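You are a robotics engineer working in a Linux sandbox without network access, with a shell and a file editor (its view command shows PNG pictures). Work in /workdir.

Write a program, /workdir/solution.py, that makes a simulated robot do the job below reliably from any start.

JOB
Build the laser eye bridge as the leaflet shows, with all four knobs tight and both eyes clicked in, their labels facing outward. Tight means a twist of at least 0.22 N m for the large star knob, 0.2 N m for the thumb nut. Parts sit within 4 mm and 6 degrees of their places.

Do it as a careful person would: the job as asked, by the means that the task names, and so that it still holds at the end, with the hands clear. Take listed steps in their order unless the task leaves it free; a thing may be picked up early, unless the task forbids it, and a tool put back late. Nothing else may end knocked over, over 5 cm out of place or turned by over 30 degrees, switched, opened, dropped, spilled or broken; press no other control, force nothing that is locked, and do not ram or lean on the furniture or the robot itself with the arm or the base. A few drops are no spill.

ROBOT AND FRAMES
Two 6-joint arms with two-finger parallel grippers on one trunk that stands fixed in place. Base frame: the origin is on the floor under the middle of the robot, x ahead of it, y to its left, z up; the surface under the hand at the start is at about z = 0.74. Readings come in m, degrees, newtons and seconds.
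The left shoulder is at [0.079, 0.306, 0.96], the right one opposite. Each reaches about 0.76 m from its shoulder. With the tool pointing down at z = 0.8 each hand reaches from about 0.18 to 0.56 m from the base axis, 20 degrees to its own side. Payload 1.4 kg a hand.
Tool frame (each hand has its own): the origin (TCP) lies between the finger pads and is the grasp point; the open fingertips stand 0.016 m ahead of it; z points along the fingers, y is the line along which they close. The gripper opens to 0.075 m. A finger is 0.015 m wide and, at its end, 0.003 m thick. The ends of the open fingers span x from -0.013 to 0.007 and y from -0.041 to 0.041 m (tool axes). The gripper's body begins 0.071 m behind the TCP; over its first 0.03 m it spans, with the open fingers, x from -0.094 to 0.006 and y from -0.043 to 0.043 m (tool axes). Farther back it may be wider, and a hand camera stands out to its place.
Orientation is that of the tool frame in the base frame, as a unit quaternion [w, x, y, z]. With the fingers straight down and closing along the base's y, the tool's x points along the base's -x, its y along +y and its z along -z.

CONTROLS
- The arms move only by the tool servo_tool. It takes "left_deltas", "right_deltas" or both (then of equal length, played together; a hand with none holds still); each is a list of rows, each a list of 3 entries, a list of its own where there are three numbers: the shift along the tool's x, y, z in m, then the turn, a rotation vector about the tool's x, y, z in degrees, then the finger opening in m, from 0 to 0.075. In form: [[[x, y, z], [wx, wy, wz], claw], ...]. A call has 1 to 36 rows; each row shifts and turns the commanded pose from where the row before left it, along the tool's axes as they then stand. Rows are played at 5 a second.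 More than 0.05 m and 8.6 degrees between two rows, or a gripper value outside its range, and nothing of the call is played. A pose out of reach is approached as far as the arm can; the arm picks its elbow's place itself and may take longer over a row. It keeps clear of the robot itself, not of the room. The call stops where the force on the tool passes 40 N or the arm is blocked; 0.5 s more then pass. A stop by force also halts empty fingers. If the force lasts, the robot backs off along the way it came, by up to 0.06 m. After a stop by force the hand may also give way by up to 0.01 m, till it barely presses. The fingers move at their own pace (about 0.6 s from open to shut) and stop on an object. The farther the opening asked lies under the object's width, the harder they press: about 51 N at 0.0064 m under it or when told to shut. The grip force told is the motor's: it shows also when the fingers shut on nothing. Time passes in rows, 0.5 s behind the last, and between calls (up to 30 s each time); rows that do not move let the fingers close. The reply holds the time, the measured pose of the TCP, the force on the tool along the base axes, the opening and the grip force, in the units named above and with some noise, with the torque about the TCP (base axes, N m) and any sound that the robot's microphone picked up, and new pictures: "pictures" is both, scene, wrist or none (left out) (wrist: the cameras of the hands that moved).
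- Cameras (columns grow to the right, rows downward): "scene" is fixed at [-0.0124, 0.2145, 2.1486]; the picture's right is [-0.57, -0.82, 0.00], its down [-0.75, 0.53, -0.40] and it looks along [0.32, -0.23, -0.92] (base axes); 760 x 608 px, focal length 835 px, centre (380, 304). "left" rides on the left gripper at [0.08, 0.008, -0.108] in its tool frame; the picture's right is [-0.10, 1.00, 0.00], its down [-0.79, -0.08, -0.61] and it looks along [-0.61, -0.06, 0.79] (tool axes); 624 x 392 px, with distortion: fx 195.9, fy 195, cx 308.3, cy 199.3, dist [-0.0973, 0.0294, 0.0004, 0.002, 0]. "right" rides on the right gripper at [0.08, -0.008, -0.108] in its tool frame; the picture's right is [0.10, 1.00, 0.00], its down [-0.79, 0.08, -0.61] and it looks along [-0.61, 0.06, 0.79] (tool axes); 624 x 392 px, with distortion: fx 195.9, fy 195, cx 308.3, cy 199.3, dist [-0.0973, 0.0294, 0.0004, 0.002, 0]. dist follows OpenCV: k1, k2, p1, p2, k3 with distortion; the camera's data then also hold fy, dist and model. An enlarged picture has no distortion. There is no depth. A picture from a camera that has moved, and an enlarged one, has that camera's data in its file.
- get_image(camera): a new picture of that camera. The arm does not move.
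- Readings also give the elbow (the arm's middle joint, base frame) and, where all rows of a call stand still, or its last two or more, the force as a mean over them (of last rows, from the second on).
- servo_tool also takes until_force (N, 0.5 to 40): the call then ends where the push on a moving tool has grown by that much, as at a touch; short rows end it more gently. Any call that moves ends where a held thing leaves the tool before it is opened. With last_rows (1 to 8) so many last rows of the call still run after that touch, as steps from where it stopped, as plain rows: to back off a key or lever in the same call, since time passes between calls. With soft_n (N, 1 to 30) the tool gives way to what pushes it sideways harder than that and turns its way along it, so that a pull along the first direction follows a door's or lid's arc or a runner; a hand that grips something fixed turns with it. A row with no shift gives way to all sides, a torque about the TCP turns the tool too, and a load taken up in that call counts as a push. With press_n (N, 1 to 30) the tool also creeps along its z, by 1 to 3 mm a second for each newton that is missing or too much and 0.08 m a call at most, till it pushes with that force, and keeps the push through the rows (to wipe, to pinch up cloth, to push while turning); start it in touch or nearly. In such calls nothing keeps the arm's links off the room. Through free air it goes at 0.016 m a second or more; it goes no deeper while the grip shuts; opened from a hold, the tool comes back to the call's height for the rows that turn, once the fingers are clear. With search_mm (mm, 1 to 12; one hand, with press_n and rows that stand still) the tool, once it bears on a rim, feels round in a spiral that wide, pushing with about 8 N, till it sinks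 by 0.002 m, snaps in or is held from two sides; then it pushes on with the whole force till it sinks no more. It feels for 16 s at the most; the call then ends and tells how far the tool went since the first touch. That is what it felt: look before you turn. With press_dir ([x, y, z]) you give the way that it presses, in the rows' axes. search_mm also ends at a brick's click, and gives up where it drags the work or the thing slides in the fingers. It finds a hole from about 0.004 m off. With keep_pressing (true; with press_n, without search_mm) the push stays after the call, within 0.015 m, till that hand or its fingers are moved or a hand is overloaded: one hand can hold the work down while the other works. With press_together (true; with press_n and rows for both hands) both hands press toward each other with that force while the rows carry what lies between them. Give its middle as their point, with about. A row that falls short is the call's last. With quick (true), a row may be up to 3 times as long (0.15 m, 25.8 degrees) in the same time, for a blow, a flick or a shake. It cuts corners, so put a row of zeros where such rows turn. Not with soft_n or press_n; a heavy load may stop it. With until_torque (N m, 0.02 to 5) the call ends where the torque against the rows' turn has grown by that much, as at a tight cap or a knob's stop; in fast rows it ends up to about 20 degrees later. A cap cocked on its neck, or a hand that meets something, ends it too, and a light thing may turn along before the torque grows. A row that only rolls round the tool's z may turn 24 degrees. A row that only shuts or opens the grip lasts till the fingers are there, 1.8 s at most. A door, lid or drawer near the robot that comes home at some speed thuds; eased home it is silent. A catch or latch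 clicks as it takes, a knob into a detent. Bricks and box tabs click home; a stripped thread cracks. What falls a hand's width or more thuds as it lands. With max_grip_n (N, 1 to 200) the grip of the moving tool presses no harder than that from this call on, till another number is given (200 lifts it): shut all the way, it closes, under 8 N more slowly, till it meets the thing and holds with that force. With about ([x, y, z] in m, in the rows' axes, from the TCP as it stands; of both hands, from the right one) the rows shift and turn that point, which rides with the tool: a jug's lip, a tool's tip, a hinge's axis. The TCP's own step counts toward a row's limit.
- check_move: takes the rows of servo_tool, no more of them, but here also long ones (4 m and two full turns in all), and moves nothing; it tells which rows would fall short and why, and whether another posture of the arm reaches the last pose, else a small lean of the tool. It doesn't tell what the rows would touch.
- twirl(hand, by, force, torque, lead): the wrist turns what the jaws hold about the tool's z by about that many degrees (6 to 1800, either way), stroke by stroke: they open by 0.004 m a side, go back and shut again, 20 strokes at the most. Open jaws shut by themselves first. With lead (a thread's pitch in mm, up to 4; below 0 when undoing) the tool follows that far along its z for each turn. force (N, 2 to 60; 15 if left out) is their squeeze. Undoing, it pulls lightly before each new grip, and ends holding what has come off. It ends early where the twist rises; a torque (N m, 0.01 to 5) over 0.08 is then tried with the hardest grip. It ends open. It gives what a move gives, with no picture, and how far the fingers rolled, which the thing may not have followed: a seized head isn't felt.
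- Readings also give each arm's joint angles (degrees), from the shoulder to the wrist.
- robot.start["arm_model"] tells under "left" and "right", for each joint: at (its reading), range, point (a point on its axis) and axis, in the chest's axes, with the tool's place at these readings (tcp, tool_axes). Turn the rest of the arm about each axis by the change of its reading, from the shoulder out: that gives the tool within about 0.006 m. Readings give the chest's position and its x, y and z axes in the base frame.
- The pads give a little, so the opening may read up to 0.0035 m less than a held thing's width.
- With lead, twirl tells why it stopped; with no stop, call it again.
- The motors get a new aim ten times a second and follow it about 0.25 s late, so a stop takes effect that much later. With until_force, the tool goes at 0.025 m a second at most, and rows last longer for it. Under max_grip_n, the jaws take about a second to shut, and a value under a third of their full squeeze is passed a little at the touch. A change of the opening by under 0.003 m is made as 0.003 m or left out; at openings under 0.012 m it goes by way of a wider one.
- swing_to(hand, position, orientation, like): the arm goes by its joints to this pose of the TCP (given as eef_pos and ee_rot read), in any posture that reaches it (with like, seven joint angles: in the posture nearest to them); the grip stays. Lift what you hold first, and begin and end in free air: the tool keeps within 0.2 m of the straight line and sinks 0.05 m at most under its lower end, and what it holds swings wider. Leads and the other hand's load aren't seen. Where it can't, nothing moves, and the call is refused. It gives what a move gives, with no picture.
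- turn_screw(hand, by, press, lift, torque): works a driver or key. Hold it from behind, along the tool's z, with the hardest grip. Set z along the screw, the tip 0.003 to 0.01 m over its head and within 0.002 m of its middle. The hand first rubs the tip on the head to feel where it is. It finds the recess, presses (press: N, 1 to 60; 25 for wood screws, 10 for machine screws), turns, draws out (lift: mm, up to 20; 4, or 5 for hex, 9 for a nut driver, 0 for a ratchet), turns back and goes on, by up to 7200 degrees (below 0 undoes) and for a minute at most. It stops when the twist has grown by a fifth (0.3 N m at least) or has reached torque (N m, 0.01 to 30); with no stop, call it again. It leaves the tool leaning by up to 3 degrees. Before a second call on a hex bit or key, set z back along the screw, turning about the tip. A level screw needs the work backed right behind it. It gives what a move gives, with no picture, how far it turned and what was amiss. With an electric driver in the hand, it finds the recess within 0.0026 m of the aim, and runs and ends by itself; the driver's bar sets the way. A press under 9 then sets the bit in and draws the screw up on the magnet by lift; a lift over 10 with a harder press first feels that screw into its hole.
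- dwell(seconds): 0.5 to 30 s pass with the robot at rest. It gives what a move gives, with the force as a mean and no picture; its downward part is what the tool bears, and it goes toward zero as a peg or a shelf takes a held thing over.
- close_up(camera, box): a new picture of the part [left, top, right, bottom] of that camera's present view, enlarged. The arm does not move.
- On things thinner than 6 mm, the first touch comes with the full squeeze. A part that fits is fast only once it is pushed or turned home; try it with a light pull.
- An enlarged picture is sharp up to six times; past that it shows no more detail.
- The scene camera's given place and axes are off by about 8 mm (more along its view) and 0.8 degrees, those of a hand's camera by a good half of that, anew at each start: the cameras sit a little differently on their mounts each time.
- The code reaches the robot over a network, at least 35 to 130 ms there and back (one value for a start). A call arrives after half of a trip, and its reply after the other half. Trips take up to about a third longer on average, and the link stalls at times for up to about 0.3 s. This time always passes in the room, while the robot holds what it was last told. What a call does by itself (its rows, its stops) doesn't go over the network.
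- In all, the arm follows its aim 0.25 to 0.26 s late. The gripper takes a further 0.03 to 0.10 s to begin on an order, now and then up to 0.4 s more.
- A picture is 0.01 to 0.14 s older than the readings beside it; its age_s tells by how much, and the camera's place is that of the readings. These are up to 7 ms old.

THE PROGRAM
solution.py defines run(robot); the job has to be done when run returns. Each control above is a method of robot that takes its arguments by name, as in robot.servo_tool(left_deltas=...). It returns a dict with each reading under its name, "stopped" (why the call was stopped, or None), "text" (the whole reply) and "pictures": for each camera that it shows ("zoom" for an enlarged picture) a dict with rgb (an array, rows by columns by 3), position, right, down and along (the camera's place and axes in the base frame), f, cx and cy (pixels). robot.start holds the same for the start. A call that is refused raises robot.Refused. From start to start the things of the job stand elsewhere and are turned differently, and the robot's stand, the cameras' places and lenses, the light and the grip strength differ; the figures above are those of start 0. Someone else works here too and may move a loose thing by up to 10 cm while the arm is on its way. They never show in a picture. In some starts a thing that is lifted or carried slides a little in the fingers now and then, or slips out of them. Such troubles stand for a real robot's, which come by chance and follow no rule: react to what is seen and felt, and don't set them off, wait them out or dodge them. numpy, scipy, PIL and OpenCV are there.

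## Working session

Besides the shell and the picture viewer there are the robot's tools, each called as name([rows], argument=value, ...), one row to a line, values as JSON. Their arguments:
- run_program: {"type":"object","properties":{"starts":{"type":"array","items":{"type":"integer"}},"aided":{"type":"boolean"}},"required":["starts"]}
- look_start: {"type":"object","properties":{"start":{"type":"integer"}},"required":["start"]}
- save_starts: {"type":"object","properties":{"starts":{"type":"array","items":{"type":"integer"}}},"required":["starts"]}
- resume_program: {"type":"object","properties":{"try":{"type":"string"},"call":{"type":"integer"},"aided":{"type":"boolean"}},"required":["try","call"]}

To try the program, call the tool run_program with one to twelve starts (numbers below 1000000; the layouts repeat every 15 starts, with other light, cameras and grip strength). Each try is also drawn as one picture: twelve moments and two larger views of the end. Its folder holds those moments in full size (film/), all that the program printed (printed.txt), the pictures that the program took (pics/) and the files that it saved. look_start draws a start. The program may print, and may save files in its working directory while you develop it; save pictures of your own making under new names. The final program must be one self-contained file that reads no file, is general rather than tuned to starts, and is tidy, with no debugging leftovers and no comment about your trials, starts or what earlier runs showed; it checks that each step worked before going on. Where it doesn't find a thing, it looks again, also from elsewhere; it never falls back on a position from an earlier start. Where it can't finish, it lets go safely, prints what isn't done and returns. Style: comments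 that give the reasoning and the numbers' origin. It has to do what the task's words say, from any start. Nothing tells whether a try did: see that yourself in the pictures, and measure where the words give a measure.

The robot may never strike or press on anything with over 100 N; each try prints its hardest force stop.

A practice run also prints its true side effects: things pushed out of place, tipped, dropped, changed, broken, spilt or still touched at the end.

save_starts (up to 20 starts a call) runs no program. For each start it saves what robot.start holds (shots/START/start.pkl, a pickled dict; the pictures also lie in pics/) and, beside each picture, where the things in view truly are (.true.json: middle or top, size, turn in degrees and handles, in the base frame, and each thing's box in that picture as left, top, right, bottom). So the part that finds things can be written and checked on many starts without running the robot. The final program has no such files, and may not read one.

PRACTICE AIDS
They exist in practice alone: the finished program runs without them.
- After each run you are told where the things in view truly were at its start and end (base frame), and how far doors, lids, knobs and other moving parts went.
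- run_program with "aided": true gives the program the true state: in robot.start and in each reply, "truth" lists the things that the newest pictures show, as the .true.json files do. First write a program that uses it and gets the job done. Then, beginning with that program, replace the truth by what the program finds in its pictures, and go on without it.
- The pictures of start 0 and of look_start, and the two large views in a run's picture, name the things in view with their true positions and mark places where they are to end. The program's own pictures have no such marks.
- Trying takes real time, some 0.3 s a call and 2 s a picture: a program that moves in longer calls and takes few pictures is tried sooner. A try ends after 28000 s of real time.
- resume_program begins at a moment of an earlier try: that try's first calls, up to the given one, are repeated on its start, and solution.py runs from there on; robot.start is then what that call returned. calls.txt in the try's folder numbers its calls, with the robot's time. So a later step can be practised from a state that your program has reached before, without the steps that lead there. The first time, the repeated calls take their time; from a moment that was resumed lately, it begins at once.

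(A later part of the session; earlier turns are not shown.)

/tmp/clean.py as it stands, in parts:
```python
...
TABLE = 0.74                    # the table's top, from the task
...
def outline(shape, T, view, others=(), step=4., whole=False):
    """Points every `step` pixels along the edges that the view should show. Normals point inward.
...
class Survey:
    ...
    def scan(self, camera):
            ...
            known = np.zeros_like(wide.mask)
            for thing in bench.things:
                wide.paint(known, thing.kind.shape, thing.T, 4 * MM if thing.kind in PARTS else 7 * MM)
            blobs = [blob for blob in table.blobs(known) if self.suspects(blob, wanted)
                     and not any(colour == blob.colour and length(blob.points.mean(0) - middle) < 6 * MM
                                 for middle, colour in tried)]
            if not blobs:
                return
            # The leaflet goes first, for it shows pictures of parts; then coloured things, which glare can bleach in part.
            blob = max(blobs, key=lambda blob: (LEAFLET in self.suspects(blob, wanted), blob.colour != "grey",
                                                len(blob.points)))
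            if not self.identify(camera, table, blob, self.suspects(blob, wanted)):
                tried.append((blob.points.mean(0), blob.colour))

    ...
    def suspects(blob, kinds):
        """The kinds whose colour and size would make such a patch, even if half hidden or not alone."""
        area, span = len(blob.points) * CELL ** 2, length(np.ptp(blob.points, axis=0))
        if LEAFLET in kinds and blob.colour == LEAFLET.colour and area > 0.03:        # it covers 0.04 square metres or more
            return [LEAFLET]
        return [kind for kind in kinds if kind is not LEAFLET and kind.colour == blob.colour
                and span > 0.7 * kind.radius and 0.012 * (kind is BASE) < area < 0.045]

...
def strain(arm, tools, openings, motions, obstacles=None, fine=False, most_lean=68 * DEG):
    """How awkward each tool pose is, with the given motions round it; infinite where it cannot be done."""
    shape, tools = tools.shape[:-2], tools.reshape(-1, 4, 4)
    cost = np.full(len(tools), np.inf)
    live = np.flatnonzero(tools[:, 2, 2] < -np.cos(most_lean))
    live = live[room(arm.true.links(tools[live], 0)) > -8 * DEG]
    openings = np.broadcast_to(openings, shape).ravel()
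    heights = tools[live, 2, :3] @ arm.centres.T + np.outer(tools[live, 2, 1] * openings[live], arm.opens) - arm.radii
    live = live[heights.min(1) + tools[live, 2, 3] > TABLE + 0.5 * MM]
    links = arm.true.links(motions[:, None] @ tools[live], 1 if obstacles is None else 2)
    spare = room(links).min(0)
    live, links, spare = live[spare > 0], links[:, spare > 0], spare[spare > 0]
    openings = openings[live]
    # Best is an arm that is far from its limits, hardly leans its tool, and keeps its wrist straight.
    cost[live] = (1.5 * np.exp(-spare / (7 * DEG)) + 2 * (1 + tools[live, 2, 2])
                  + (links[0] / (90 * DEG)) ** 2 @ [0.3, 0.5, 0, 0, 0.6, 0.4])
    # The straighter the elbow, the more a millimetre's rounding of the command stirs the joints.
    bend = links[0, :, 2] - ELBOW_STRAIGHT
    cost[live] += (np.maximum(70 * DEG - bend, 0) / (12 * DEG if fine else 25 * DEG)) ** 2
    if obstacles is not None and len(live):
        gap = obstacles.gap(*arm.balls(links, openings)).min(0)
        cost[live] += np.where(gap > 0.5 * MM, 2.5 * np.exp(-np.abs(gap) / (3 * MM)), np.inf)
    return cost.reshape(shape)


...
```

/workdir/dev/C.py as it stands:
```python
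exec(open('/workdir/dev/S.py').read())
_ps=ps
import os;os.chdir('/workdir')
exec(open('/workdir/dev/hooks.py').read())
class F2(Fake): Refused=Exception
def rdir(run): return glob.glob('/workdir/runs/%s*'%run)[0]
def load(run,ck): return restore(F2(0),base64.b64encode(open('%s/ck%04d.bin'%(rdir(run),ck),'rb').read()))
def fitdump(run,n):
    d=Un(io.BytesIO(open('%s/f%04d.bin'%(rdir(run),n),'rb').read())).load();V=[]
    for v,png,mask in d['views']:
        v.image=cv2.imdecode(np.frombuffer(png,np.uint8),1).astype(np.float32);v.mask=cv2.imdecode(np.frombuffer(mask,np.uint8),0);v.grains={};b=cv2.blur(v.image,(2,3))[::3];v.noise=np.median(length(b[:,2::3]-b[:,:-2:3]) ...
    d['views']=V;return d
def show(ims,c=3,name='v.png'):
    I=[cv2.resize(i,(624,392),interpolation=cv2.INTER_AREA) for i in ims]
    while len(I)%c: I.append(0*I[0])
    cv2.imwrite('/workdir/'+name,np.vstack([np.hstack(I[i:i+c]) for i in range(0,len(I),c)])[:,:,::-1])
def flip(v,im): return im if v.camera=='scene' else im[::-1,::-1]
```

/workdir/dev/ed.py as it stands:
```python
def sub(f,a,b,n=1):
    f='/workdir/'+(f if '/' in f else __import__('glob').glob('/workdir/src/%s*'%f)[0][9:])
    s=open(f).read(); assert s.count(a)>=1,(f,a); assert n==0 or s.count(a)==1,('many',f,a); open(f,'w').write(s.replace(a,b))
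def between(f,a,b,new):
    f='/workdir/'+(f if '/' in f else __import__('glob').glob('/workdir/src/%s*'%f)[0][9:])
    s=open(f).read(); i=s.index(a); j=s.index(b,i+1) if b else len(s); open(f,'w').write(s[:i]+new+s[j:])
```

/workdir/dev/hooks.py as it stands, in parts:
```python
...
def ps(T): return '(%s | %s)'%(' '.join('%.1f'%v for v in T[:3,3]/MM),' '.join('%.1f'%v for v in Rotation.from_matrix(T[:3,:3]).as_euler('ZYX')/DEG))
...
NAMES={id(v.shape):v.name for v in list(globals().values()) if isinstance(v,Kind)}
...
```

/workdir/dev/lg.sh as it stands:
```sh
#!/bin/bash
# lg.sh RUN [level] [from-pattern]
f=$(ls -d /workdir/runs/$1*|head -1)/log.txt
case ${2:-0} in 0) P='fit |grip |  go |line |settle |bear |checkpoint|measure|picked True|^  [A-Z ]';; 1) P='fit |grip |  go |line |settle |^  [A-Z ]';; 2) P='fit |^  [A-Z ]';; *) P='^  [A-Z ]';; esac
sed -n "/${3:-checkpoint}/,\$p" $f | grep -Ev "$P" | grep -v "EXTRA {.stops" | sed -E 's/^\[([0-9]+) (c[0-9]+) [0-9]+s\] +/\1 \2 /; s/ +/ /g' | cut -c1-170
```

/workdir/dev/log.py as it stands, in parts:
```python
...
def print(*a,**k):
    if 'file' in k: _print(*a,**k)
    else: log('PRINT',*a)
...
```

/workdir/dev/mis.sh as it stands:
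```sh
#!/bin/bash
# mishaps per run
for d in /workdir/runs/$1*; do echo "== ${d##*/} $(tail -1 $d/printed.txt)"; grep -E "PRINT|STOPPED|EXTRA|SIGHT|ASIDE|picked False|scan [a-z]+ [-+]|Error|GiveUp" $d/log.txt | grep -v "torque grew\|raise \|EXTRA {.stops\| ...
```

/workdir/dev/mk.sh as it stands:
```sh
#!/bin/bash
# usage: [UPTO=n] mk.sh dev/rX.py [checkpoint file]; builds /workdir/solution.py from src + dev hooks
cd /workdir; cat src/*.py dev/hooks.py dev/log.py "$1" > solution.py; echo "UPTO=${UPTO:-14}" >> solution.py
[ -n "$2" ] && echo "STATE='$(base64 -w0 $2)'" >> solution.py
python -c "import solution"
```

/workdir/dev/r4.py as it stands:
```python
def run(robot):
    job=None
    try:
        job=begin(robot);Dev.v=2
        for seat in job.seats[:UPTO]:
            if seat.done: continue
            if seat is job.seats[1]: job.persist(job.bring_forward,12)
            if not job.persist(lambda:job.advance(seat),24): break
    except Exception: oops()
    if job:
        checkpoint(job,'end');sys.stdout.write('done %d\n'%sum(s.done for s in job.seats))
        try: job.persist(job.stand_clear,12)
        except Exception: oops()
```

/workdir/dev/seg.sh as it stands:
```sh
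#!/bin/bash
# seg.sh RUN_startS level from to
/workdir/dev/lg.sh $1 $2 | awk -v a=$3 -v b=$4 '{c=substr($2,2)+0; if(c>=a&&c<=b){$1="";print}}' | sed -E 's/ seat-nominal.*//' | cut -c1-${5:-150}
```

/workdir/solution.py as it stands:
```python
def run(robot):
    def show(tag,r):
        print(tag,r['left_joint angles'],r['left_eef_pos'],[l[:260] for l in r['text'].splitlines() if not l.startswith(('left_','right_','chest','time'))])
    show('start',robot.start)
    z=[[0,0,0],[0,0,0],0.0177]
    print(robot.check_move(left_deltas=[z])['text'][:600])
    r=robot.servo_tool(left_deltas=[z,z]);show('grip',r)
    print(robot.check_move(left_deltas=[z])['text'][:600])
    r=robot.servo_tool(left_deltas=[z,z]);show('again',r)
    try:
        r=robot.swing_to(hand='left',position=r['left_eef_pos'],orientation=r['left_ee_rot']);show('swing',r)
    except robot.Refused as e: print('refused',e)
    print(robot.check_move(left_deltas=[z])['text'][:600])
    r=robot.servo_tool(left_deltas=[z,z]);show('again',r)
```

```bash
cd /workdir && dev/seg.sh 042_start70 3 92 101 120; grep -n "fit reflector" runs/042_start70/log.txt | sed -n 1,22p | cut -c1-120; cat dev/at.py dev/pv.py; python dev/pv.py 042_70:93 042_70:98 042_70:99 042_70:100
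```

```text
 c92 line err [0.19 1.24 1.39 | 0.43 -0.08 0.07] F [-8.0, -3.2, 2.2] sag [-0.05 -0.06 -0.17 -0.19 -0.17 -0.15]
 c95 fit reflector strip q 0.93 n 384 [0.41 -0.09 -0.20 | -0.11 -0.05 -0.33] pic 8
 c95 votes reflector strip [0. 0.] pic 11
 c95 fit seat q 0.49 n 553 [-0.59 -0.30 -0.16 | -0.00 -0.00 -0.04] pic 12
 c95 measure: part-home [-7.36 -0.97 13.30 | -0.63 -0.03 -0.38] depth 4.8
 c96 line err [0.17 -0.36 -0.92 | 0.14 0.03 0.31] F [-4.1, -1.6, 0.9] sag [-0.08 0.02 -0.29 -0.02 -0.35 -0.34]
 c97 settle [0.02 -0.30 -0.86 | 0.14 0.03 0.31] -> [-0.12 -0.39 -0.87 | 0.09 0.51 -0.11] True 1
 c100 fit reflector strip q 0.00 n 0 [0.00 0.00 0.00 | 0.00 -0.00 -0.00] pic 15
 c101 fit reflector strip q 0.00 n 0 [0.00 0.00 0.00 | 0.00 -0.00 -0.00] pic 18
 c101 fit reflector strip q 0.00 n 0 [0.00 0.00 0.00 | -0.00 0.00 0.00] pic 22
 c101 fit reflector strip q 0.00 n 0 [0.00 0.00 0.00 | 0.00 -0.00 -0.00] pic 26
 c101 PRINT Step not done, as the reflector strip cannot be made out in the hand; trying again.
23:[142 c77 171s]     fit reflector strip q 0.99 n 387 [-0.70 -1.22 2.36 | -0.25 0.04 0.13] pic 1
30:[147 c81 176s]     fit reflector strip q 1.00 n 308 [-0.46 -0.77 2.76 | -0.35 0.03 -0.08] pic 3
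32:[149 c83 178s]     fit reflector strip q 0.77 n 175 [0.05 0.82 2.59 | 0.03 -0.31 0.02] pic 4
35:[152 c86 182s]     fit reflector strip q 0.42 n 86 [-0.03 -0.13 3.52 | -0.75 0.13 0.17] pic 5
38:[156 c89 186s]     fit reflector strip q 0.95 n 183 [0.97 -0.48 -0.70 | -0.39 0.23 -0.68] pic 6
42:[161 c91 191s]     fit reflector strip q 0.94 n 185 [0.51 -0.35 -0.16 | 0.06 -0.07 -0.45] pic 7
44:[163 c95 195s]     fit reflector strip q 0.93 n 384 [0.41 -0.09 -0.20 | -0.11 -0.05 -0.33] pic 8
50:[166 c100 200s]     fit reflector strip q 0.00 n 0 [0.00 0.00 0.00 | 0.00 -0.00 -0.00] pic 15
51:[166 c101 201s]     fit reflector strip q 0.00 n 0 [0.00 0.00 0.00 | 0.00 -0.00 -0.00] pic 18
52:[166 c101 201s]     fit reflector strip q 0.00 n 0 [0.00 0.00 0.00 | -0.00 0.00 0.00] pic 22
53:[166 c101 201s]     fit reflector strip q 0.00 n 0 [0.00 0.00 0.00 | 0.00 -0.00 -0.00] pic 26
58:[172 c105 207s]     fit reflector strip q 0.77 n 178 [0.91 0.02 -0.33 | -0.36 -0.25 -0.91] pic 30
60:[174 c109 211s]     fit reflector strip q 0.96 n 374 [-0.44 0.16 0.31 | 0.29 0.01 0.33] pic 31
66:[181 c118 221s]     fit reflector strip q 0.00 n 0 [0.00 0.00 0.00 | 0.00 -0.00 -0.00] pic 38
67:[181 c119 222s]     fit reflector strip q 0.00 n 0 [0.00 0.00 0.00 | 0.00 -0.00 -0.00] pic 41
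68:[181 c119 222s]     fit reflector strip q 0.00 n 0 [0.00 0.00 0.00 | -0.00 -0.00 0.00] pic 45
69:[181 c119 222s]     fit reflector strip q 0.00 n 0 [0.00 0.00 0.00 | 0.00 -0.00 -0.00] pic 49
74:[187 c123 227s]     fit reflector strip q 0.83 n 191 [0.98 -0.50 -0.81 | -0.65 -0.21 -0.88] pic 53
76:[189 c127 231s]     fit reflector strip q 0.91 n 356 [-1.24 0.49 0.20 | 0.21 0.11 0.95] pic 54
82:[194 c133 237s]     fit reflector strip q 0.00 n 0 [0.00 -0.00 0.00 | 0.00 -0.00 -0.00] pic 61
83:[194 c134 238s]     fit reflector strip q 0.00 n 0 [0.00 -0.00 0.00 | 0.00 -0.00 -0.00] pic 64
84:[194 c134 238s]     fit reflector strip q 0.00 n 0 [0.00 -0.00 0.00 | 0.00 0.00 0.00] pic 68
# at.py RUN:call[:k] ... -> v.png of the debug pictures logged at these calls
import sys,re,glob,cv2,numpy as np
I=[]
for a in sys.argv[1:]:
    run,c,*k=a.split(':');d=glob.glob('/workdir/runs/%s*'%run.replace('_','_start'))[0];k=[int(x) for x in k]+[0,0]
    L=[l for l in open(d+'/log.txt') if ' c%s '%c in l[:16] and ' pic ' in l];l=L[k[0]];print(a,re.sub(r'^\[.*?\] +','',l).strip())
    I.append(cv2.resize(cv2.imread('%s/d%04d.jpg'%(d,int(l.split()[-1])+k[1])),(624,392)))
c=3 if len(I)>4 else 2
while len(I)%c: I.append(0*I[0])
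im=np.vstack([np.hstack(I[i:i+c]) for i in range(0,len(I),c)])
cv2.imwrite('/workdir/v.png',cv2.resize(im,None,fx=.8,fy=.8,interpolation=cv2.INTER_AREA))
import cv2,numpy as np,glob,sys
I=[];c=3
for a in sys.argv[1:]:
    run,n=a.split(':');run=run.replace('_','_start')
    f=glob.glob('/workdir/runs/%s/pics/%03d_*.png'%(run,int(n)))[0];im=cv2.resize(cv2.imread(f),(520,400),interpolation=cv2.INTER_AREA);cv2.putText(im,a,(3,14),0,.5,(255,255,255));I.append(im)
while len(I)%c:I.append(0*I[0])
cv2.imwrite('/workdir/v.png',np.vstack([np.hstack(I[i:i+c]) for i in range(0,len(I),c)]))Traceback (most recent call last):
  File "/workdir/dev/pv.py", line 5, in <module>
    f=glob.glob('/workdir/runs/%s/pics/%03d_*.png'%(run,int(n)))[0];im=cv2.resize(cv2.imread(f),(520,400),interpolation=cv2.INTER_AREA);cv2.putText(im,a,(3,14),0,.5,(255,255,255));I.append(im)
      ~~~~~~~~~~~~~~~~~~~~~~~~~~~~~~~~~~~~~~~~~~~~~~~~~~~~~~~~~~^^^
IndexError: list index out of range
```

View /workdir/v.png

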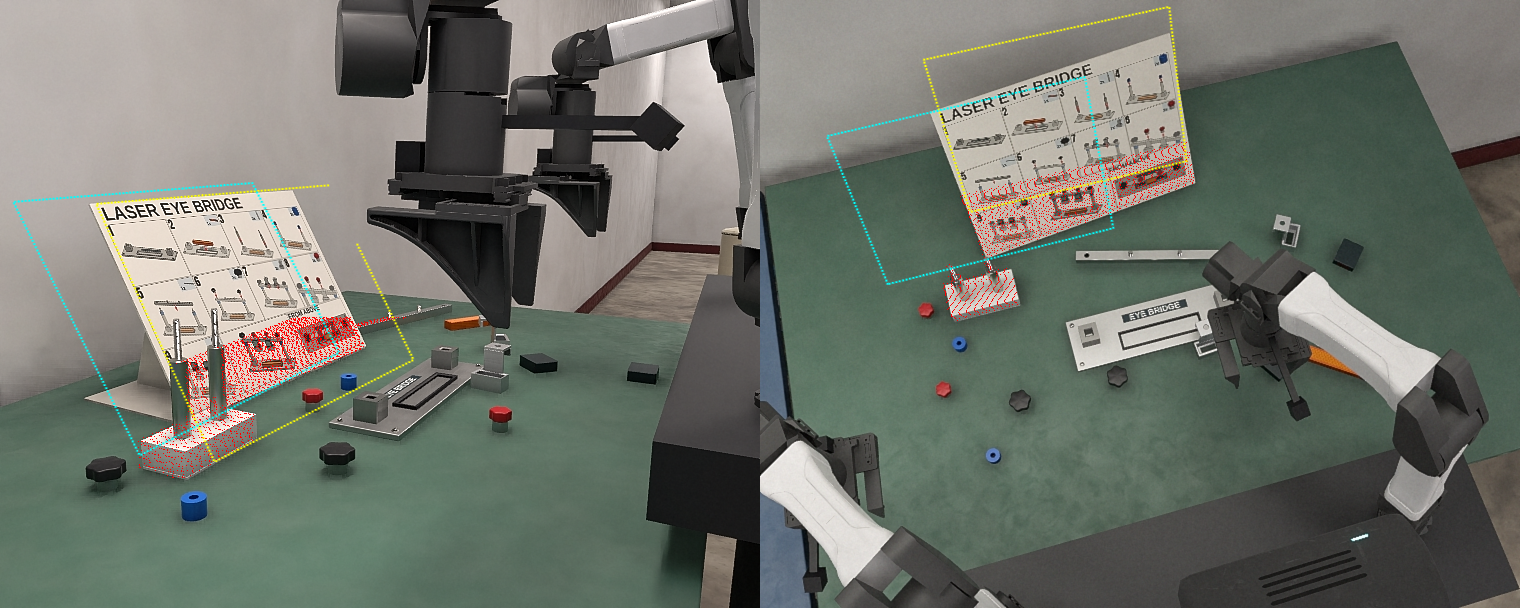

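```bash
cd /workdir && python - <<'E'
exec(open('/workdir/dev/C.py').read())
d=fitdump('042_start70',15);print(ps(d['T']),ps(d['views'][0].T))
for v in d['views']:
    print(len(outline(d['shape'],d['T'],v).points),(v.mask>0).mean(),[(NAMES.get(id(s)),ps(T),len(outline(d['shape'],d['T'],v,[(s,T)]).points)) for s,T in d['k']['others']][:12]);break
E
python dev/at.py 042_70:95 042_70:100
```

```text
(477.2 97.8 757.3 | 89.4 -0.1 -0.9) (486.5 -53.8 768.6 | -176.4 5.8 86.3)
95 0.08192489426381179 [('base', '(499.1 96.2 740.0 | -90.7 0.0 0.0)', 0), ('leaflet', '(681.8 114.3 738.8 | -94.3 0.0 0.4)', 95), ('hanger', '(407.1 -1.0 739.7 | 170.8 -0.1 0.0)', 95), ('spacer', '(591.4 108.6 740.2 | 0.0 -0.0 -0.0)', 95), ('thumb nut', '(351.4 169.7 740.3 | 13.9 0.1 -0.0)', 95)]
042_70:95 fit reflector strip q 0.93 n 384 [0.41 -0.09 -0.20 | -0.11 -0.05 -0.33] pic 8
042_70:100 fit reflector strip q 0.00 n 0 [0.00 0.00 0.00 | 0.00 -0.00 -0.00] pic 15
```

View /workdir/v.png

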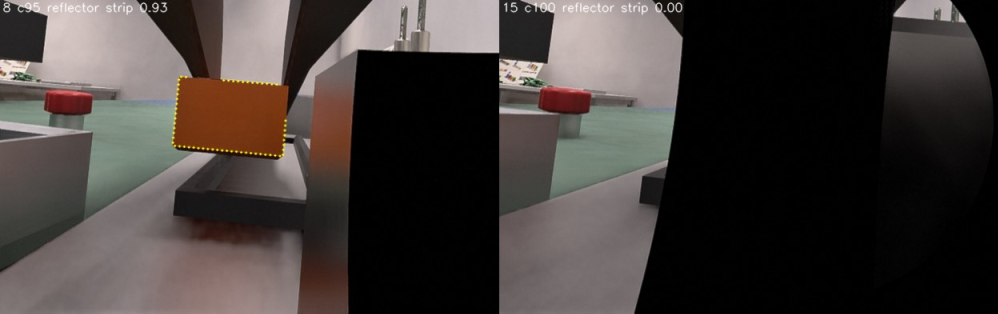

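```bash
cd /workdir && python - <<'E'
exec(open('dev/ed.py').read())
sub('60','''    if obstacles is not None and len(live):
''','''    if fine:                    # from less than 7 cm over the table, the sockets can block the camera's view
        cost[live] += (np.maximum(TABLE + 0.07 - (tools[live] @ arm.camera)[:, 2, 3], 0) / 0.015) ** 2
    if obstacles is not None and len(live):
''')
sub('55','''            # The leaflet goes first, for it shows pictures of parts; then coloured things, which glare can bleach in part.
''','''            # Small grey patches go last: they may be bits of the leaflet, or glare on a coloured thing.
''')
sub('55','''area > 0.03:        # it covers 0.04 square metres or more
''','''area > 0.03:      # it covers 0.04 m2 or more
''')
E
python dev/build.py /tmp/clean.py; dev/mk.sh dev/r4.py; cp -r src src_run046; df -h /workdir | tail -1
```

```text
unused []
2790 lines
/dev/vda        252G  7.1G   75G   9% /
```

run_program(starts=[71,72,73,74,75,76,77,78,79])

```text
start 71: the program ran to its end; ended at 2838 s after 1317 calls; force stops 0; side effects: none; picture: runs/046_start71/film.png
truly, at the start (base frame, m): cross bar middle [0.662, -0.182, 0.754], turned -81.0 degrees; bridge post middle [0.63, 0.27, 0.823], turned -90.0 degrees; height spacer middle [0.562, 0.029, 0.749], turned 51.0 degrees; sensor hanger middle [0.571, -0.185, 0.769], turned 23.0 degrees; bridge post middle [0.63, 0.21, 0.823], turned -90.0 degrees; height spacer middle [0.418, 0.07, 0.749], turned -70.0 degrees; sensor hanger middle [0.517, -0.393, 0.769], turned 111.0 degrees; reflector strip middle [0.406, -0.328, 0.748], turned -33.0 degrees; large star knob middle [0.598, 0.103, 0.753], turned -12.0 degrees; thumb nut middle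 [0.459, 0.302, 0.753], turned 159.0 degrees; laser eye middle [0.406, -0.083, 0.748], turned -105.0 degrees; large star knob middle [0.66, 0.107, 0.753], turned 33.0 degrees; thumb nut middle [0.351, 0.088, 0.753], turned -41.0 degrees; laser eye middle [0.54, -0.278, 0.748], turned 123.0 degrees
truly, at the end (base frame, m): cross bar middle [0.505, -0.051, 0.893], turned -90.0 degrees; bridge post middle [0.505, -0.175, 0.827], turned -91.0 degrees; height spacer middle [0.505, 0.074, 0.87], turned 69.0 degrees; sensor hanger middle [0.495, -0.095, 0.87], turned -90.0 degrees; bridge post middle [0.505, 0.075, 0.827], turned -91.0 degrees; height spacer middle [0.505, -0.175, 0.87], turned -55.0 degrees; sensor hanger middle [0.388, -0.284, 0.757], turned -81.0 degrees; reflector strip middle [0.483, -0.05, 0.756], turned 90.0 degrees; large star knob middle [0.505, -0.175, 0.908], turned 156.0 degrees; thumb nut middle [0.459, 0.302, 0.753], turned 159.0 degrees; laser eye middle [0.406, -0.083, 0.748], turned -105.0 degrees; large star knob middle [0.505, 0.075, 0.908], turned 14.0 degrees; thumb nut middle [0.351, 0.088, 0.753], turned -41.0 degrees; laser eye middle [0.54, -0.278, 0.748], turned 123.0 degrees
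done 9

start 72: the program ran to its end; ended at 1118 s after 816 calls; force stops 0; side effects: none; picture: runs/046_start72/film.png
truly, at the start (base frame, m): cross bar middle [0.651, -0.1, 0.754], turned -88.0 degrees; bridge post middle [0.63, 0.42, 0.823], turned -90.0 degrees; height spacer middle [0.485, 0.391, 0.749], turned -124.0 degrees; sensor hanger middle [0.478, -0.082, 0.769], turned -64.0 degrees; bridge post middle [0.63, 0.36, 0.823], turned -90.0 degrees; height spacer middle [0.461, 0.556, 0.749], turned 80.0 degrees; sensor hanger middle [0.38, -0.042, 0.769], turned 68.0 degrees; reflector strip middle [0.428, -0.408, 0.748], turned -2.0 degrees; large star knob middle [0.422, 0.172, 0.753], turned 52.0 degrees; thumb nut middle [0.346, 0.298, 0.753], turned 131.0 degrees; laser eye middle [0.378, 0.049, 0.748], turned -42.0 degrees; large star knob middle [0.559, 0.234, 0.753], turned -39.0 degrees; thumb nut middle [0.639, 0.227, 0.753], turned -53.0 degrees; laser eye middle [0.605, 0.133, 0.748], turned -82.0 degrees
truly, at the end (base frame, m): cross bar middle [0.526, 0.102, 0.903], turned -82.0 degrees; bridge post middle [0.506, 0.225, 0.827], turned -90.0 degrees; height spacer middle [0.506, 0.225, 0.87], turned -150.0 degrees; sensor hanger middle [0.478, -0.082, 0.769], turned -64.0 degrees; bridge post middle [0.526, -0.024, 0.845], turned 180.0 degrees; height spacer middle [0.538, -0.023, 0.887], turned 0.0 degrees; sensor hanger middle [0.38, -0.042, 0.769], turned 68.0 degrees; reflector strip middle [0.483, 0.1, 0.756], turned -90.0 degrees; large star knob middle [0.551, -0.022, 0.93], turned 79.0 degrees; thumb nut middle [0.346, 0.298, 0.753], turned 131.0 degrees; laser eye middle [0.378, 0.049,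 0.748], turned -42.0 degrees; large star knob middle [0.356, -0.18, 0.753], turned -90.0 degrees; thumb nut middle [0.639, 0.227, 0.753], turned -53.0 degrees; laser eye middle [0.605, 0.133, 0.748], turned -82.0 degrees
done 6

start 73: the program ran to its end; ended at 1370 s after 849 calls; force stops 0; side effects: none; picture: runs/046_start73/film.png
truly, at the start (base frame, m): cross bar middle [0.634, -0.228, 0.754], turned -89.0 degrees; bridge post middle [0.63, 0.32, 0.823], turned -90.0 degrees; height spacer middle [0.601, 0.162, 0.749], turned -167.0 degrees; sensor hanger middle [0.497, -0.222, 0.769], turned 19.0 degrees; bridge post middle [0.63, 0.26, 0.823], turned -90.0 degrees; height spacer middle [0.433, 0.337, 0.749], turned -29.0 degrees; sensor hanger middle [0.261, -0.061, 0.769], turned 78.0 degrees; reflector strip middle [0.625, -0.472, 0.748], turned -82.0 degrees; large star knob middle [0.395, 0.028, 0.753], turned -26.0 degrees; thumb nut middle [0.512, 0.171, 0.753], turned -177.0 degrees; laser eye middle [0.536, -0.344, 0.748], turned 106.0 degrees; large star knob middle [0.597, 0.036, 0.753], turned 136.0 degrees; thumb nut middle [0.36, 0.122, 0.753], turned 29.0 degrees; laser eye middle [0.346, -0.286, 0.748], turned -85.0 degrees
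truly, at the end (base frame, m): cross bar middle [0.505, 0.0, 0.893], turned -90.0 degrees; bridge post middle [0.505, -0.125, 0.827], turned -91.0 degrees; height spacer middle [0.505, -0.125, 0.87], turned 171.0 degrees; sensor hanger middle [0.497, -0.222, 0.769], turned 19.0 degrees; bridge post middle [0.505, 0.125, 0.827], turned -90.0 degrees; height spacer middle [0.505, 0.124, 0.87], turned -94.0 degrees; sensor hanger middle [0.261, -0.061, 0.769], turned 78.0 degrees; reflector strip middle [0.483, 0.0, 0.756], turned 90.0 degrees; large star knob middle [0.505, -0.125, 0.908], turned -73.0 degrees; thumb nut middle [0.512, 0.171, 0.753], turned -177.0 degrees; laser eye middle [0.536, -0.344, 0.748], turned 106.0 degrees; large star knob middle [0.505, 0.125, 0.916], turned -172.0 degrees; thumb nut middle [0.36, 0.122, 0.753], turned 29.0 degrees; laser eye middle [0.346, -0.286, 0.748], turned -85.0 degrees
<run_path>.GiveUp: the star knob is nowhere to be seen
done 7

start 74: the program ran to its end; ended at 970 s after 695 calls; force stops 0; side effects: none; picture: runs/046_start74/film.png
truly, at the start (base frame, m): cross bar middle [0.66, -0.146, 0.754], turned 75.0 degrees; bridge post middle [0.63, 0.22, 0.823], turned -90.0 degrees; height spacer middle [0.379, -0.112, 0.749], turned 121.0 degrees; sensor hanger middle [0.411, -0.263, 0.769], turned -25.0 degrees; bridge post middle [0.63, 0.16, 0.823], turned -90.0 degrees; height spacer middle [0.586, 0.073, 0.749], turned 58.0 degrees; sensor hanger middle [0.396, -0.353, 0.769], turned -38.0 degrees; reflector strip middle [0.709, -0.538, 0.748], turned -50.0 degrees; large star knob middle [0.355, 0.193, 0.753], turned -133.0 degrees; thumb nut middle [0.563, -0.03, 0.753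], turned -134.0 degrees; laser eye middle [0.371, -0.174, 0.748], turned -95.0 degrees; large star knob middle [0.285, -0.041, 0.753], turned 89.0 degrees; thumb nut middle [0.561, 0.27, 0.753], turned 133.0 degrees; laser eye middle [0.455, -0.554, 0.748], turned 95.0 degrees
truly, at the end (base frame, m): cross bar middle [0.481, -0.1, 0.888], turned 78.0 degrees; bridge post middle [0.437, -0.214, 0.815], turned -106.0 degrees; height spacer middle [0.448, -0.219, 0.857], turned 60.0 degrees; sensor hanger middle [0.411, -0.263, 0.769], turned -25.0 degrees; bridge post middle [0.506, 0.024, 0.827], turned -90.0 degrees; height spacer middle [0.508, 0.024, 0.87], turned 50.0 degrees; sensor hanger middle [0.396, -0.353, 0.769], turned -38.0 degrees; reflector strip middle [0.482, -0.1, 0.756], turned 90.0 degrees; large star knob middle [0.355, 0.193, 0.753], turned -133.0 degrees; thumb nut middle [0.352, 0.039, 0.753], turned -90.0 degrees; laser eye middle [0.371, -0.174, 0.748], turned -95.0 degrees; large star knob middle [0.273, 0.12, 0.753], turned 30.0 degrees; thumb nut middle [0.561, 0.27, 0.753], turned 133.0 degrees; laser eye middle [0.455, -0.554, 0.748], turned 95.0 degrees
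done 6

start 75: the program ran to its end; ended at 962 s after 659 calls; force stops 0; side effects: none; picture: runs/046_start75/film.png
truly, at the start (base frame, m): cross bar middle [0.665, -0.28, 0.754], turned -100.0 degrees; bridge post middle [0.63, 0.22, 0.823], turned -90.0 degrees; height spacer middle [0.45, 0.337, 0.749], turned -55.0 degrees; sensor hanger middle [0.31, -0.345, 0.769], turned -74.0 degrees; bridge post middle [0.63, 0.16, 0.823], turned -90.0 degrees; height spacer middle [0.31, 0.256, 0.749], turned -21.0 degrees; sensor hanger middle [0.319, -0.466, 0.769], turned -38.0 degrees; reflector strip middle [0.45, -0.437, 0.748], turned -104.0 degrees; large star knob middle [0.672, 0.023, 0.753], turned 63.0 degrees; thumb nut middle [0.553, 0.244, 0.753], turned -95.0 degrees; laser eye middle [0.558, -0.557, 0.748], turned -10.0 degrees; large star knob middle [0.461, 0.251, 0.753], turned 108.0 degrees; thumb nut middle [0.309, 0.096, 0.753], turned -121.0 degrees; laser eye middle [0.414, -0.272, 0.748], turned -101.0 degrees
truly, at the end (base frame, m): cross bar middle [0.505, -0.099, 0.893], turned -90.0 degrees; bridge post middle [0.505, -0.225, 0.827], turned -90.0 degrees; height spacer middle [0.506, 0.026, 0.87], turned -142.0 degrees; sensor hanger middle [0.31, -0.345, 0.769], turned -74.0 degrees; bridge post middle [0.505, 0.025, 0.827], turned -90.0 degrees; height spacer middle [0.504, -0.225, 0.87], turned -68.0 degrees; sensor hanger middle [0.319, -0.466, 0.769], turned -38.0 degrees; reflector strip middle [0.483, -0.1, 0.756], turned -90.0 degrees; large star knob middle [0.344, -0.064, 0.753], turned -31.0 degrees; thumb nut middle [0.553, 0.244, 0.753], turned -95.0 degrees; laser eye middle [0.558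, -0.557, 0.748], turned -10.0 degrees; large star knob middle [0.505, -0.225, 0.916], turned 70.0 degrees; thumb nut middle [0.309, 0.096, 0.753], turned -121.0 degrees; laser eye middle [0.414, -0.272, 0.748], turned -101.0 degrees
done 6

start 76: the program ran to its end; ended at 2435 s after 1326 calls; force stops 1, the hardest at 40 N; side effects: none; picture: runs/046_start76/film.png
truly, at the start (base frame, m): cross bar middle [0.523, -0.354, 0.754], turned -1.0 degrees; bridge post middle [0.63, 0.32, 0.823], turned -90.0 degrees; height spacer middle [0.587, 0.391, 0.749], turned -44.0 degrees; sensor hanger middle [0.442, -0.227, 0.769], turned -179.0 degrees; bridge post middle [0.63, 0.26, 0.823], turned -90.0 degrees; height spacer middle [0.734, 0.27, 0.749], turned 52.0 degrees; sensor hanger middle [0.353, -0.022, 0.769], turned 118.0 degrees; reflector strip middle [0.713, -0.452, 0.748], turned -174.0 degrees; large star knob middle [0.425, -0.02, 0.753], turned -99.0 degrees; thumb nut middle [0.434, 0.263, 0.753], turned -108.0 degrees; laser eye middle [0.36, -0.243, 0.748], turned 156.0 degrees; large star knob middle [0.349, 0.432, 0.753], turned -78.0 degrees; thumb nut middle [0.581, 0.16, 0.753], turned -92.0 degrees; laser eye middle [0.598, -0.122, 0.748], turned 33.0 degrees
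truly, at the end (base frame, m): cross bar middle [0.505, -0.001, 0.893], turned 90.0 degrees; bridge post middle [0.505, -0.125, 0.827], turned -91.0 degrees; height spacer middle [0.506, -0.125, 0.87], turned -96.0 degrees; sensor hanger middle [0.494, 0.045, 0.87], turned -90.0 degrees; bridge post middle [0.505, 0.125, 0.827], turned -91.0 degrees; height spacer middle [0.505, 0.124, 0.87], turned 0.0 degrees; sensor hanger middle [0.494, -0.045, 0.87], turned -90.0 degrees; reflector strip middle [0.483, 0.0, 0.756], turned -90.0 degrees; large star knob middle [0.505, -0.125, 0.908], turned -81.0 degrees; thumb nut middle [0.505, 0.044, 0.912], turned 173.0 degrees; laser eye middle [0.483, -0.045, 0.87], turned -90.0 degrees; large star knob middle [0.505, 0.125, 0.908], turned -59.0 degrees; thumb nut middle [0.506, -0.046, 0.912], turned -65.0 degrees; laser eye middle [0.482, 0.045, 0.87], turned -90.0 degrees
done 14

start 77: the program ran to its end; ended at 2402 s after 1316 calls; force stops 0; side effects: none; picture: runs/046_start77/film.png
truly, at the start (base frame, m): cross bar middle [0.675, -0.198, 0.754], turned 86.0 degrees; bridge post middle [0.63, 0.32, 0.823], turned -90.0 degrees; height spacer middle [0.357, 0.082, 0.749], turned -174.0 degrees; sensor hanger middle [0.536, -0.247, 0.769], turned -32.0 degrees; bridge post middle [0.63, 0.26, 0.823], turned -90.0 degrees; height spacer middle [0.604, 0.416, 0.749], turned 30.0 degrees; sensor hanger middle [0.564, -0.13, 0.769], turned 123.0 degrees; reflector strip middle [0.389, -0.473, 0.748], turned 136.0 degrees; large star knob middle [0.486, 0.276, 0.753], turned -149.0 degrees; thumb nut middle [0.432, 0.082, 0.753], turned 0.0 degrees; laser eye middle [0.237, -0.171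, 0.748], turned 25.0 degrees; large star knob middle [0.535, 0.358, 0.753], turned -169.0 degrees; thumb nut middle [0.562, 0.231, 0.753], turned 74.0 degrees; laser eye middle [0.356, -0.147, 0.748], turned 157.0 degrees
truly, at the end (base frame, m): cross bar middle [0.505, -0.001, 0.893], turned 90.0 degrees; bridge post middle [0.505, -0.125, 0.827], turned -91.0 degrees; height spacer middle [0.505, -0.124, 0.87], turned 147.0 degrees; sensor hanger middle [0.494, -0.047, 0.87], turned -90.0 degrees; bridge post middle [0.505, 0.125, 0.827], turned -91.0 degrees; height spacer middle [0.505, 0.124, 0.87], turned -3.0 degrees; sensor hanger middle [0.493, 0.044, 0.87], turned -90.0 degrees; reflector strip middle [0.482, 0.0, 0.756], turned -90.0 degrees; large star knob middle [0.505, 0.125, 0.908], turned -179.0 degrees; thumb nut middle [0.505, 0.044, 0.912], turned 12.0 degrees; laser eye middle [0.482, -0.047, 0.87], turned -90.0 degrees; large star knob middle [0.505, -0.125, 0.908], turned 112.0 degrees; thumb nut middle [0.505, -0.046, 0.912], turned 51.0 degrees; laser eye middle [0.482, 0.044, 0.87], turned -90.0 degrees
done 14

start 78: the program ran to its end; ended at 1049 s after 724 calls; force stops 0; side effects: none; picture: runs/046_start78/film.png
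truly, at the start (base frame, m): cross bar middle [0.628, -0.046, 0.754], turned 86.0 degrees; bridge post middle [0.63, 0.37, 0.823], turned -90.0 degrees; height spacer middle [0.396, 0.048, 0.749], turned 169.0 degrees; sensor hanger middle [0.735, -0.189, 0.769], turned 142.0 degrees; bridge post middle [0.63, 0.31, 0.823], turned -90.0 degrees; height spacer middle [0.531, 0.45, 0.749], turned -49.0 degrees; sensor hanger middle [0.421, -0.384, 0.769], turned 2.0 degrees; reflector strip middle [0.52, -0.203, 0.748], turned 162.0 degrees; large star knob middle [0.438, 0.19, 0.753], turned 134.0 degrees; thumb nut middle [0.373, 0.35, 0.753], turned -90.0 degrees; laser eye middle [0.622, -0.456, 0.748], turned -18.0 degrees; large star knob middle [0.607, 0.185, 0.753], turned 132.0 degrees; thumb nut middle [0.372, 0.395, 0.753], turned 167.0 degrees; laser eye middle [0.516, -0.415, 0.748], turned 144.0 degrees
truly, at the end (base frame, m): cross bar middle [0.504, 0.05, 0.893], turned 90.0 degrees; bridge post middle [0.505, 0.175, 0.827], turned -90.0 degrees; height spacer middle [0.505, -0.076, 0.87], turned 148.0 degrees; sensor hanger middle [0.735, -0.189, 0.769], turned 142.0 degrees; bridge post middle [0.505, -0.075, 0.827], turned 180.0 degrees; height spacer middle [0.505, 0.176, 0.87], turned -40.0 degrees; sensor hanger middle [0.421, -0.384, 0.769], turned 2.0 degrees; reflector strip middle [0.483, 0.05, 0.756], turned -90.0 degrees; large star knob middle [0.505, -0.075, 0.916], turned 139.0 degrees; thumb nut middle [0.373, 0.35, 0.753], turned -90.0 degrees; laser eye middle [0.622, -0.456, 0.748], turned -18.0 degrees; large star knob middle [0.361, 0.113, 0.753], turned 91.0 degrees; thumb nut middle [0.372, 0.395, 0.753], turned 167.0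 degrees; laser eye middle [0.516, -0.415, 0.748], turned 144.0 degrees
done 6

start 79: the program ran to its end; ended at 2375 s after 1399 calls; force stops 0; side effects: none; picture: runs/046_start79/film.png
truly, at the start (base frame, m): cross bar middle [0.616, -0.102, 0.754], turned 83.0 degrees; bridge post middle [0.63, 0.32, 0.823], turned -90.0 degrees; height spacer middle [0.563, 0.277, 0.749], turned 45.0 degrees; sensor hanger middle [0.419, -0.14, 0.769], turned -75.0 degrees; bridge post middle [0.63, 0.26, 0.823], turned -90.0 degrees; height spacer middle [0.564, 0.164, 0.749], turned 34.0 degrees; sensor hanger middle [0.432, -0.324, 0.769], turned -168.0 degrees; reflector strip middle [0.328, -0.421, 0.748], turned -14.0 degrees; large star knob middle [0.339, 0.06, 0.753], turned -18.0 degrees; thumb nut middle [0.471, 0.47, 0.753], turned -156.0 degrees; laser eye middle [0.582, -0.392, 0.748], turned -98.0 degrees; large star knob middle [0.567, 0.081, 0.753], turned 12.0 degrees; thumb nut middle [0.398, 0.384, 0.753], turned 160.0 degrees; laser eye middle [0.704, -0.262, 0.748], turned 173.0 degrees
truly, at the end (base frame, m): cross bar middle [0.505, -0.001, 0.893], turned 90.0 degrees; bridge post middle [0.505, -0.125, 0.827], turned -91.0 degrees; height spacer middle [0.506, -0.126, 0.87], turned 1.0 degrees; sensor hanger middle [0.494, -0.045, 0.87], turned -90.0 degrees; bridge post middle [0.505, 0.125, 0.827], turned -91.0 degrees; height spacer middle [0.505, 0.124, 0.87], turned 3.0 degrees; sensor hanger middle [0.493, 0.044, 0.87], turned -90.0 degrees; reflector strip middle [0.483, 0.0, 0.756], turned 90.0 degrees; large star knob middle [0.505, -0.125, 0.908], turned -67.0 degrees; thumb nut middle [0.505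, -0.046, 0.912], turned 162.0 degrees; laser eye middle [0.482, -0.045, 0.87], turned -90.0 degrees; large star knob middle [0.505, 0.125, 0.908], turned -1.0 degrees; thumb nut middle [0.505, 0.044, 0.912], turned 176.0 degrees; laser eye middle [0.482, 0.044, 0.87], turned -90.0 degrees
done 14
```

```bash
cd /workdir; for s in 71 72 73 74 75 78; do cp -r runs/046_start$s/pics keep/046_$s; done; dev/mis.sh 046_start7[2-5] 300 | cut -c1-130; dev/mis.sh 046_start78 300| cut -c1-130
```

```text
== 046_start72 done 6
c525 the star knob does not go into its seat
c533 the seat of the star knob cannot be made out
c554 the star knob does not sit in its place
c559 SIGHT star knob True [4.80 2.67 -3.94 | -0.34 1.79 0.13] pic 504
c567 the right hand did not get there (it fell short of its aim)
c574 the seat of the star knob cannot be made out x2
c603 the star knob does not sit in its place
c608 SIGHT star knob False [0.00 0.00 0.00 | 0.00 0.00 0.00] pic 0
c704 the seat of the star knob cannot be made out x8
== 046_start73 done 7
c563 the star knob does not go into its seat
c570 the left hand did not get there (it fell short of its aim)
c659 scan right +star knob [ 462. -655. 757.] up[-0.7 0.4 0.5]
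c662 SIGHT star knob False [0.00 0.00 0.00 | 0.00 0.00 0.00] pic 0
c749 scan right +star knob [ 463. -656. 757.] up[-0.7 0.4 0.5]
c752 SIGHT star knob False [0.00 0.00 0.00 | 0.00 0.00 0.00] pic 0
<run_path>.GiveUp: the star knob is nowhere to be seen
== 046_start74 done 6
c445 the star knob does not go into its seat x2
c526 the seat of the star knob cannot be made out x14
== 046_start75 done 6
c372 the star knob does not go into its seat
c379 the right hand did not get there (it fell short of its aim) x13
== 046_start78 done 6
c425 the star knob does not go into its seat
c432 the right hand did not get there (it fell short of its aim)
c507 the left hand did not get there (it fell short of its aim) x4
c577 the right hand did not get there (it fell short of its aim) x10
```

```bash
cd /workdir && grep -h AWAY runs/046*/log.txt | sed -E 's/.*AWAY //' | awk '{printf "%s:%s  ", substr($1,1,1), $4}'; echo; dev/seg.sh 046_start75 2 305 380 150 | grep -v "fit \|bear 2.5 .*xx" | cut -c1-140 | awk '!/bear/ || NR%1==0' | grep -v "bear 2.5" | head -50
```

```text
T:7.46  T:8.71  T:8.34  T:8.47  F:5.00  F:4.96  T:12.96  T:8.57  T:10.69  T:10.53  T:8.96  T:10.29  T:7.38  T:9.60  T:10.15  T:9.29  F:4.01  T:7.66  T:13.71  F:3.20  T:12.83  T:10.60  T:11.00  T:14.71  T:14.33  T:14.36  T:12.94  T:12.86  F:1.14  T:5.26  T:5.29  T:5.93  T:5.08  T:9.85  T:9.20  T:14.32  T:9.51  T:8.78  T:10.71  T:9.08  T:9.80  T:11.90  T:11.43  T:13.03  T:14.81  T:14.97  T:13.31  T:11.42  T:12.80  T:13.28  T:13.55  T:13.61  T:11.46  T:12.39  T:13.81  T:6.98  T:8.45  T:10.55  T:8.96  T:14.13  T:15.77  T:14.30  T:16.26  T:14.16  T:16.07  T:15.57  T:16.68  T:14.62  T:14.99  T:15.73  T:16.41  T:8.19  T:8.67  T:6.97  F:4.15  F:1.43  F:1.57  F:1.89  T:5.66  F:3.87  T:14.14  F:1.16  F:1.53  F:3.05  T:5.64  T:5.09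  T:7.60  T:6.18  T:10.06  T:13.82  T:15.49  T:14.43  T:13.10  T:12.34  T:13.45  T:14.21  T:14.62  T:15.17  T:16.00  T:16.55  T:14.83  T:17.86  T:12.74  T:10.55  T:8.72  T:10.73  T:10.77  F:4.74  F:1.38  F:3.46  F:2.15  
 c305 picked True moved [0.39 -0.36 -2.36 | -1.17 0.90 -0.53] in hand pinch [-4.15 -2.28 21.31]
 c305 === checkpoint 305 star knob held
 c306 go right [ 7. 3. 120. 3. -9. -8.] err [ 0.04 -0.43 -0.43 0.71 0.26 -0.05] 5s
 c308 line err [-0.66 0.40 0.29 | -0.00 -0.11 0.26] F [0.8, 0.4, 1.6] sag [-0.13 0.01 0.19 -0.68 -0.14 0.01]
 c310 measure: part-home [-8.49 -0.20 18.61 | -0.13 0.18 -0.04] depth 9.0
 c311 line err [1.40 -0.45 1.90 | 0.12 -0.46 0.02] F [-3.4, 0.3, -0.9] sag [-0.17 -0.01 0.17 -0.82 -0.2 0.01]
 c312 settle [1.59 -0.39 2.00 | 0.12 -0.46 0.02] -> [0.21 -0.23 0.55 | 0.27 0.02 -0.08] True 1
 c314 measure: part-home [0.20 -0.06 12.71 | -0.11 -0.63 -0.03] depth 9.0
 c322 feel [-0.76 -0.16 -0.63 | -0.08 -0.01 0.06]
 c324 measure: part-home [-1.38 -0.48 7.59 | -0.75 2.06 0.08] depth 9.0
 c326 line False err [0.42 -1.07 7.02 | -0.43 -0.34 0.31] F [-0.2, -0.8, -4.9] sag [-0.17 -0.01 0.17 -0.84 -0.2 -0.11]
 c326 AWAY True [-0.42 1.07 6.98 | 0.43 0.34 -0.31]
 c327 bear 0.0 err [-2.12 -1.89 -6.10 | -0.35 0.49 -0.53] F [-3.2, 0.9, -2.4] tw -0.12 w 35.3
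 c329 measure: part-home [-1.07 -0.06 7.53 | -0.75 1.22 -0.15] depth 9.0
 c337 feel [-0.31 0.04 -0.22 | 0.09 -0.18 0.24]
 c339 measure: part-home [-1.49 -0.17 7.68 | -0.76 1.30 -0.17] depth 9.0
 c341 line False err [-0.05 -0.79 5.55 | -0.21 -0.29 0.28] F [-1.8, -2.6, -5.4] sag [-0.17 -0.01 0.17 -0.84 -0.2 -0.11]
 c341 AWAY True [0.05 0.79 8.45 | 0.21 0.29 -0.28]
 c342 bear 0.0 err [-2.15 -1.97 -7.36 | -0.42 0.80 -0.99] F [-1.8, 0.7, -3.7] tw -0.1 w 35.3
 c344 measure: part-home [-1.41 0.19 7.71 | -0.54 0.50 -0.92] depth 9.0
 c352 feel [0.01 0.13 -0.18 | -0.16 -0.17 -0.09]
 c354 measure: part-home [-2.02 0.05 7.89 | -0.81 0.71 -1.29] depth 9.0
 c356 line False err [-0.62 -0.59 3.45 | -0.14 -0.05 0.46] F [2.4, 1.3, -4.6] sag [-0.17 -0.01 0.17 -0.84 -0.2 -0.11]
 c356 AWAY True [0.62 0.59 10.55 | 0.14 0.05 -0.46]
 c357 bear 0.0 err [-2.39 -1.93 -7.60 | -0.61 1.07 -0.76] F [-2.0, -0.1, -4.3] tw -0.09 w 35.3
 c359 measure: part-home [-2.49 0.09 8.20 | -0.38 -0.33 -2.35] depth 9.0
 c367 feel [-0.28 0.51 -0.70 | -0.23 -0.16 -0.23]
 c369 measure: part-home [-3.52 -0.71 8.29 | -0.64 -0.18 -2.28] depth 9.0
 c371 line False err [0.09 -0.15 5.04 | -0.18 0.07 0.66] F [0.1, -1.1, -4.1] sag [-0.17 -0.01 0.17 -0.84 -0.2 -0.11]
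 c371 AWAY True [-0.09 0.15 8.96 | 0.18 -0.07 -0.66]
 c372 bear 0.0 err [-2.51 -2.51 -7.84 | -0.97 0.85 -1.12] F [-2.3, 0.3, -3.6] tw -0.04 w 35.3
 c372 PRINT Step not done, as the star knob does not go into its seat; trying again.
 c377 grip 38.8 -> 38.5 0.7 moved [0.00 -0.09 -0.00 | -0.00 0.00 -0.01]
 c379 grip 47.3 -> 47.5 0.0 moved [0.00 0.00 0.00 | 0.00 0.00 0.00]
 c379 PRINT Step not done, as the right hand did not get there (it fell short of its aim); trying again.
 c380 === checkpoint 380 star knob
```

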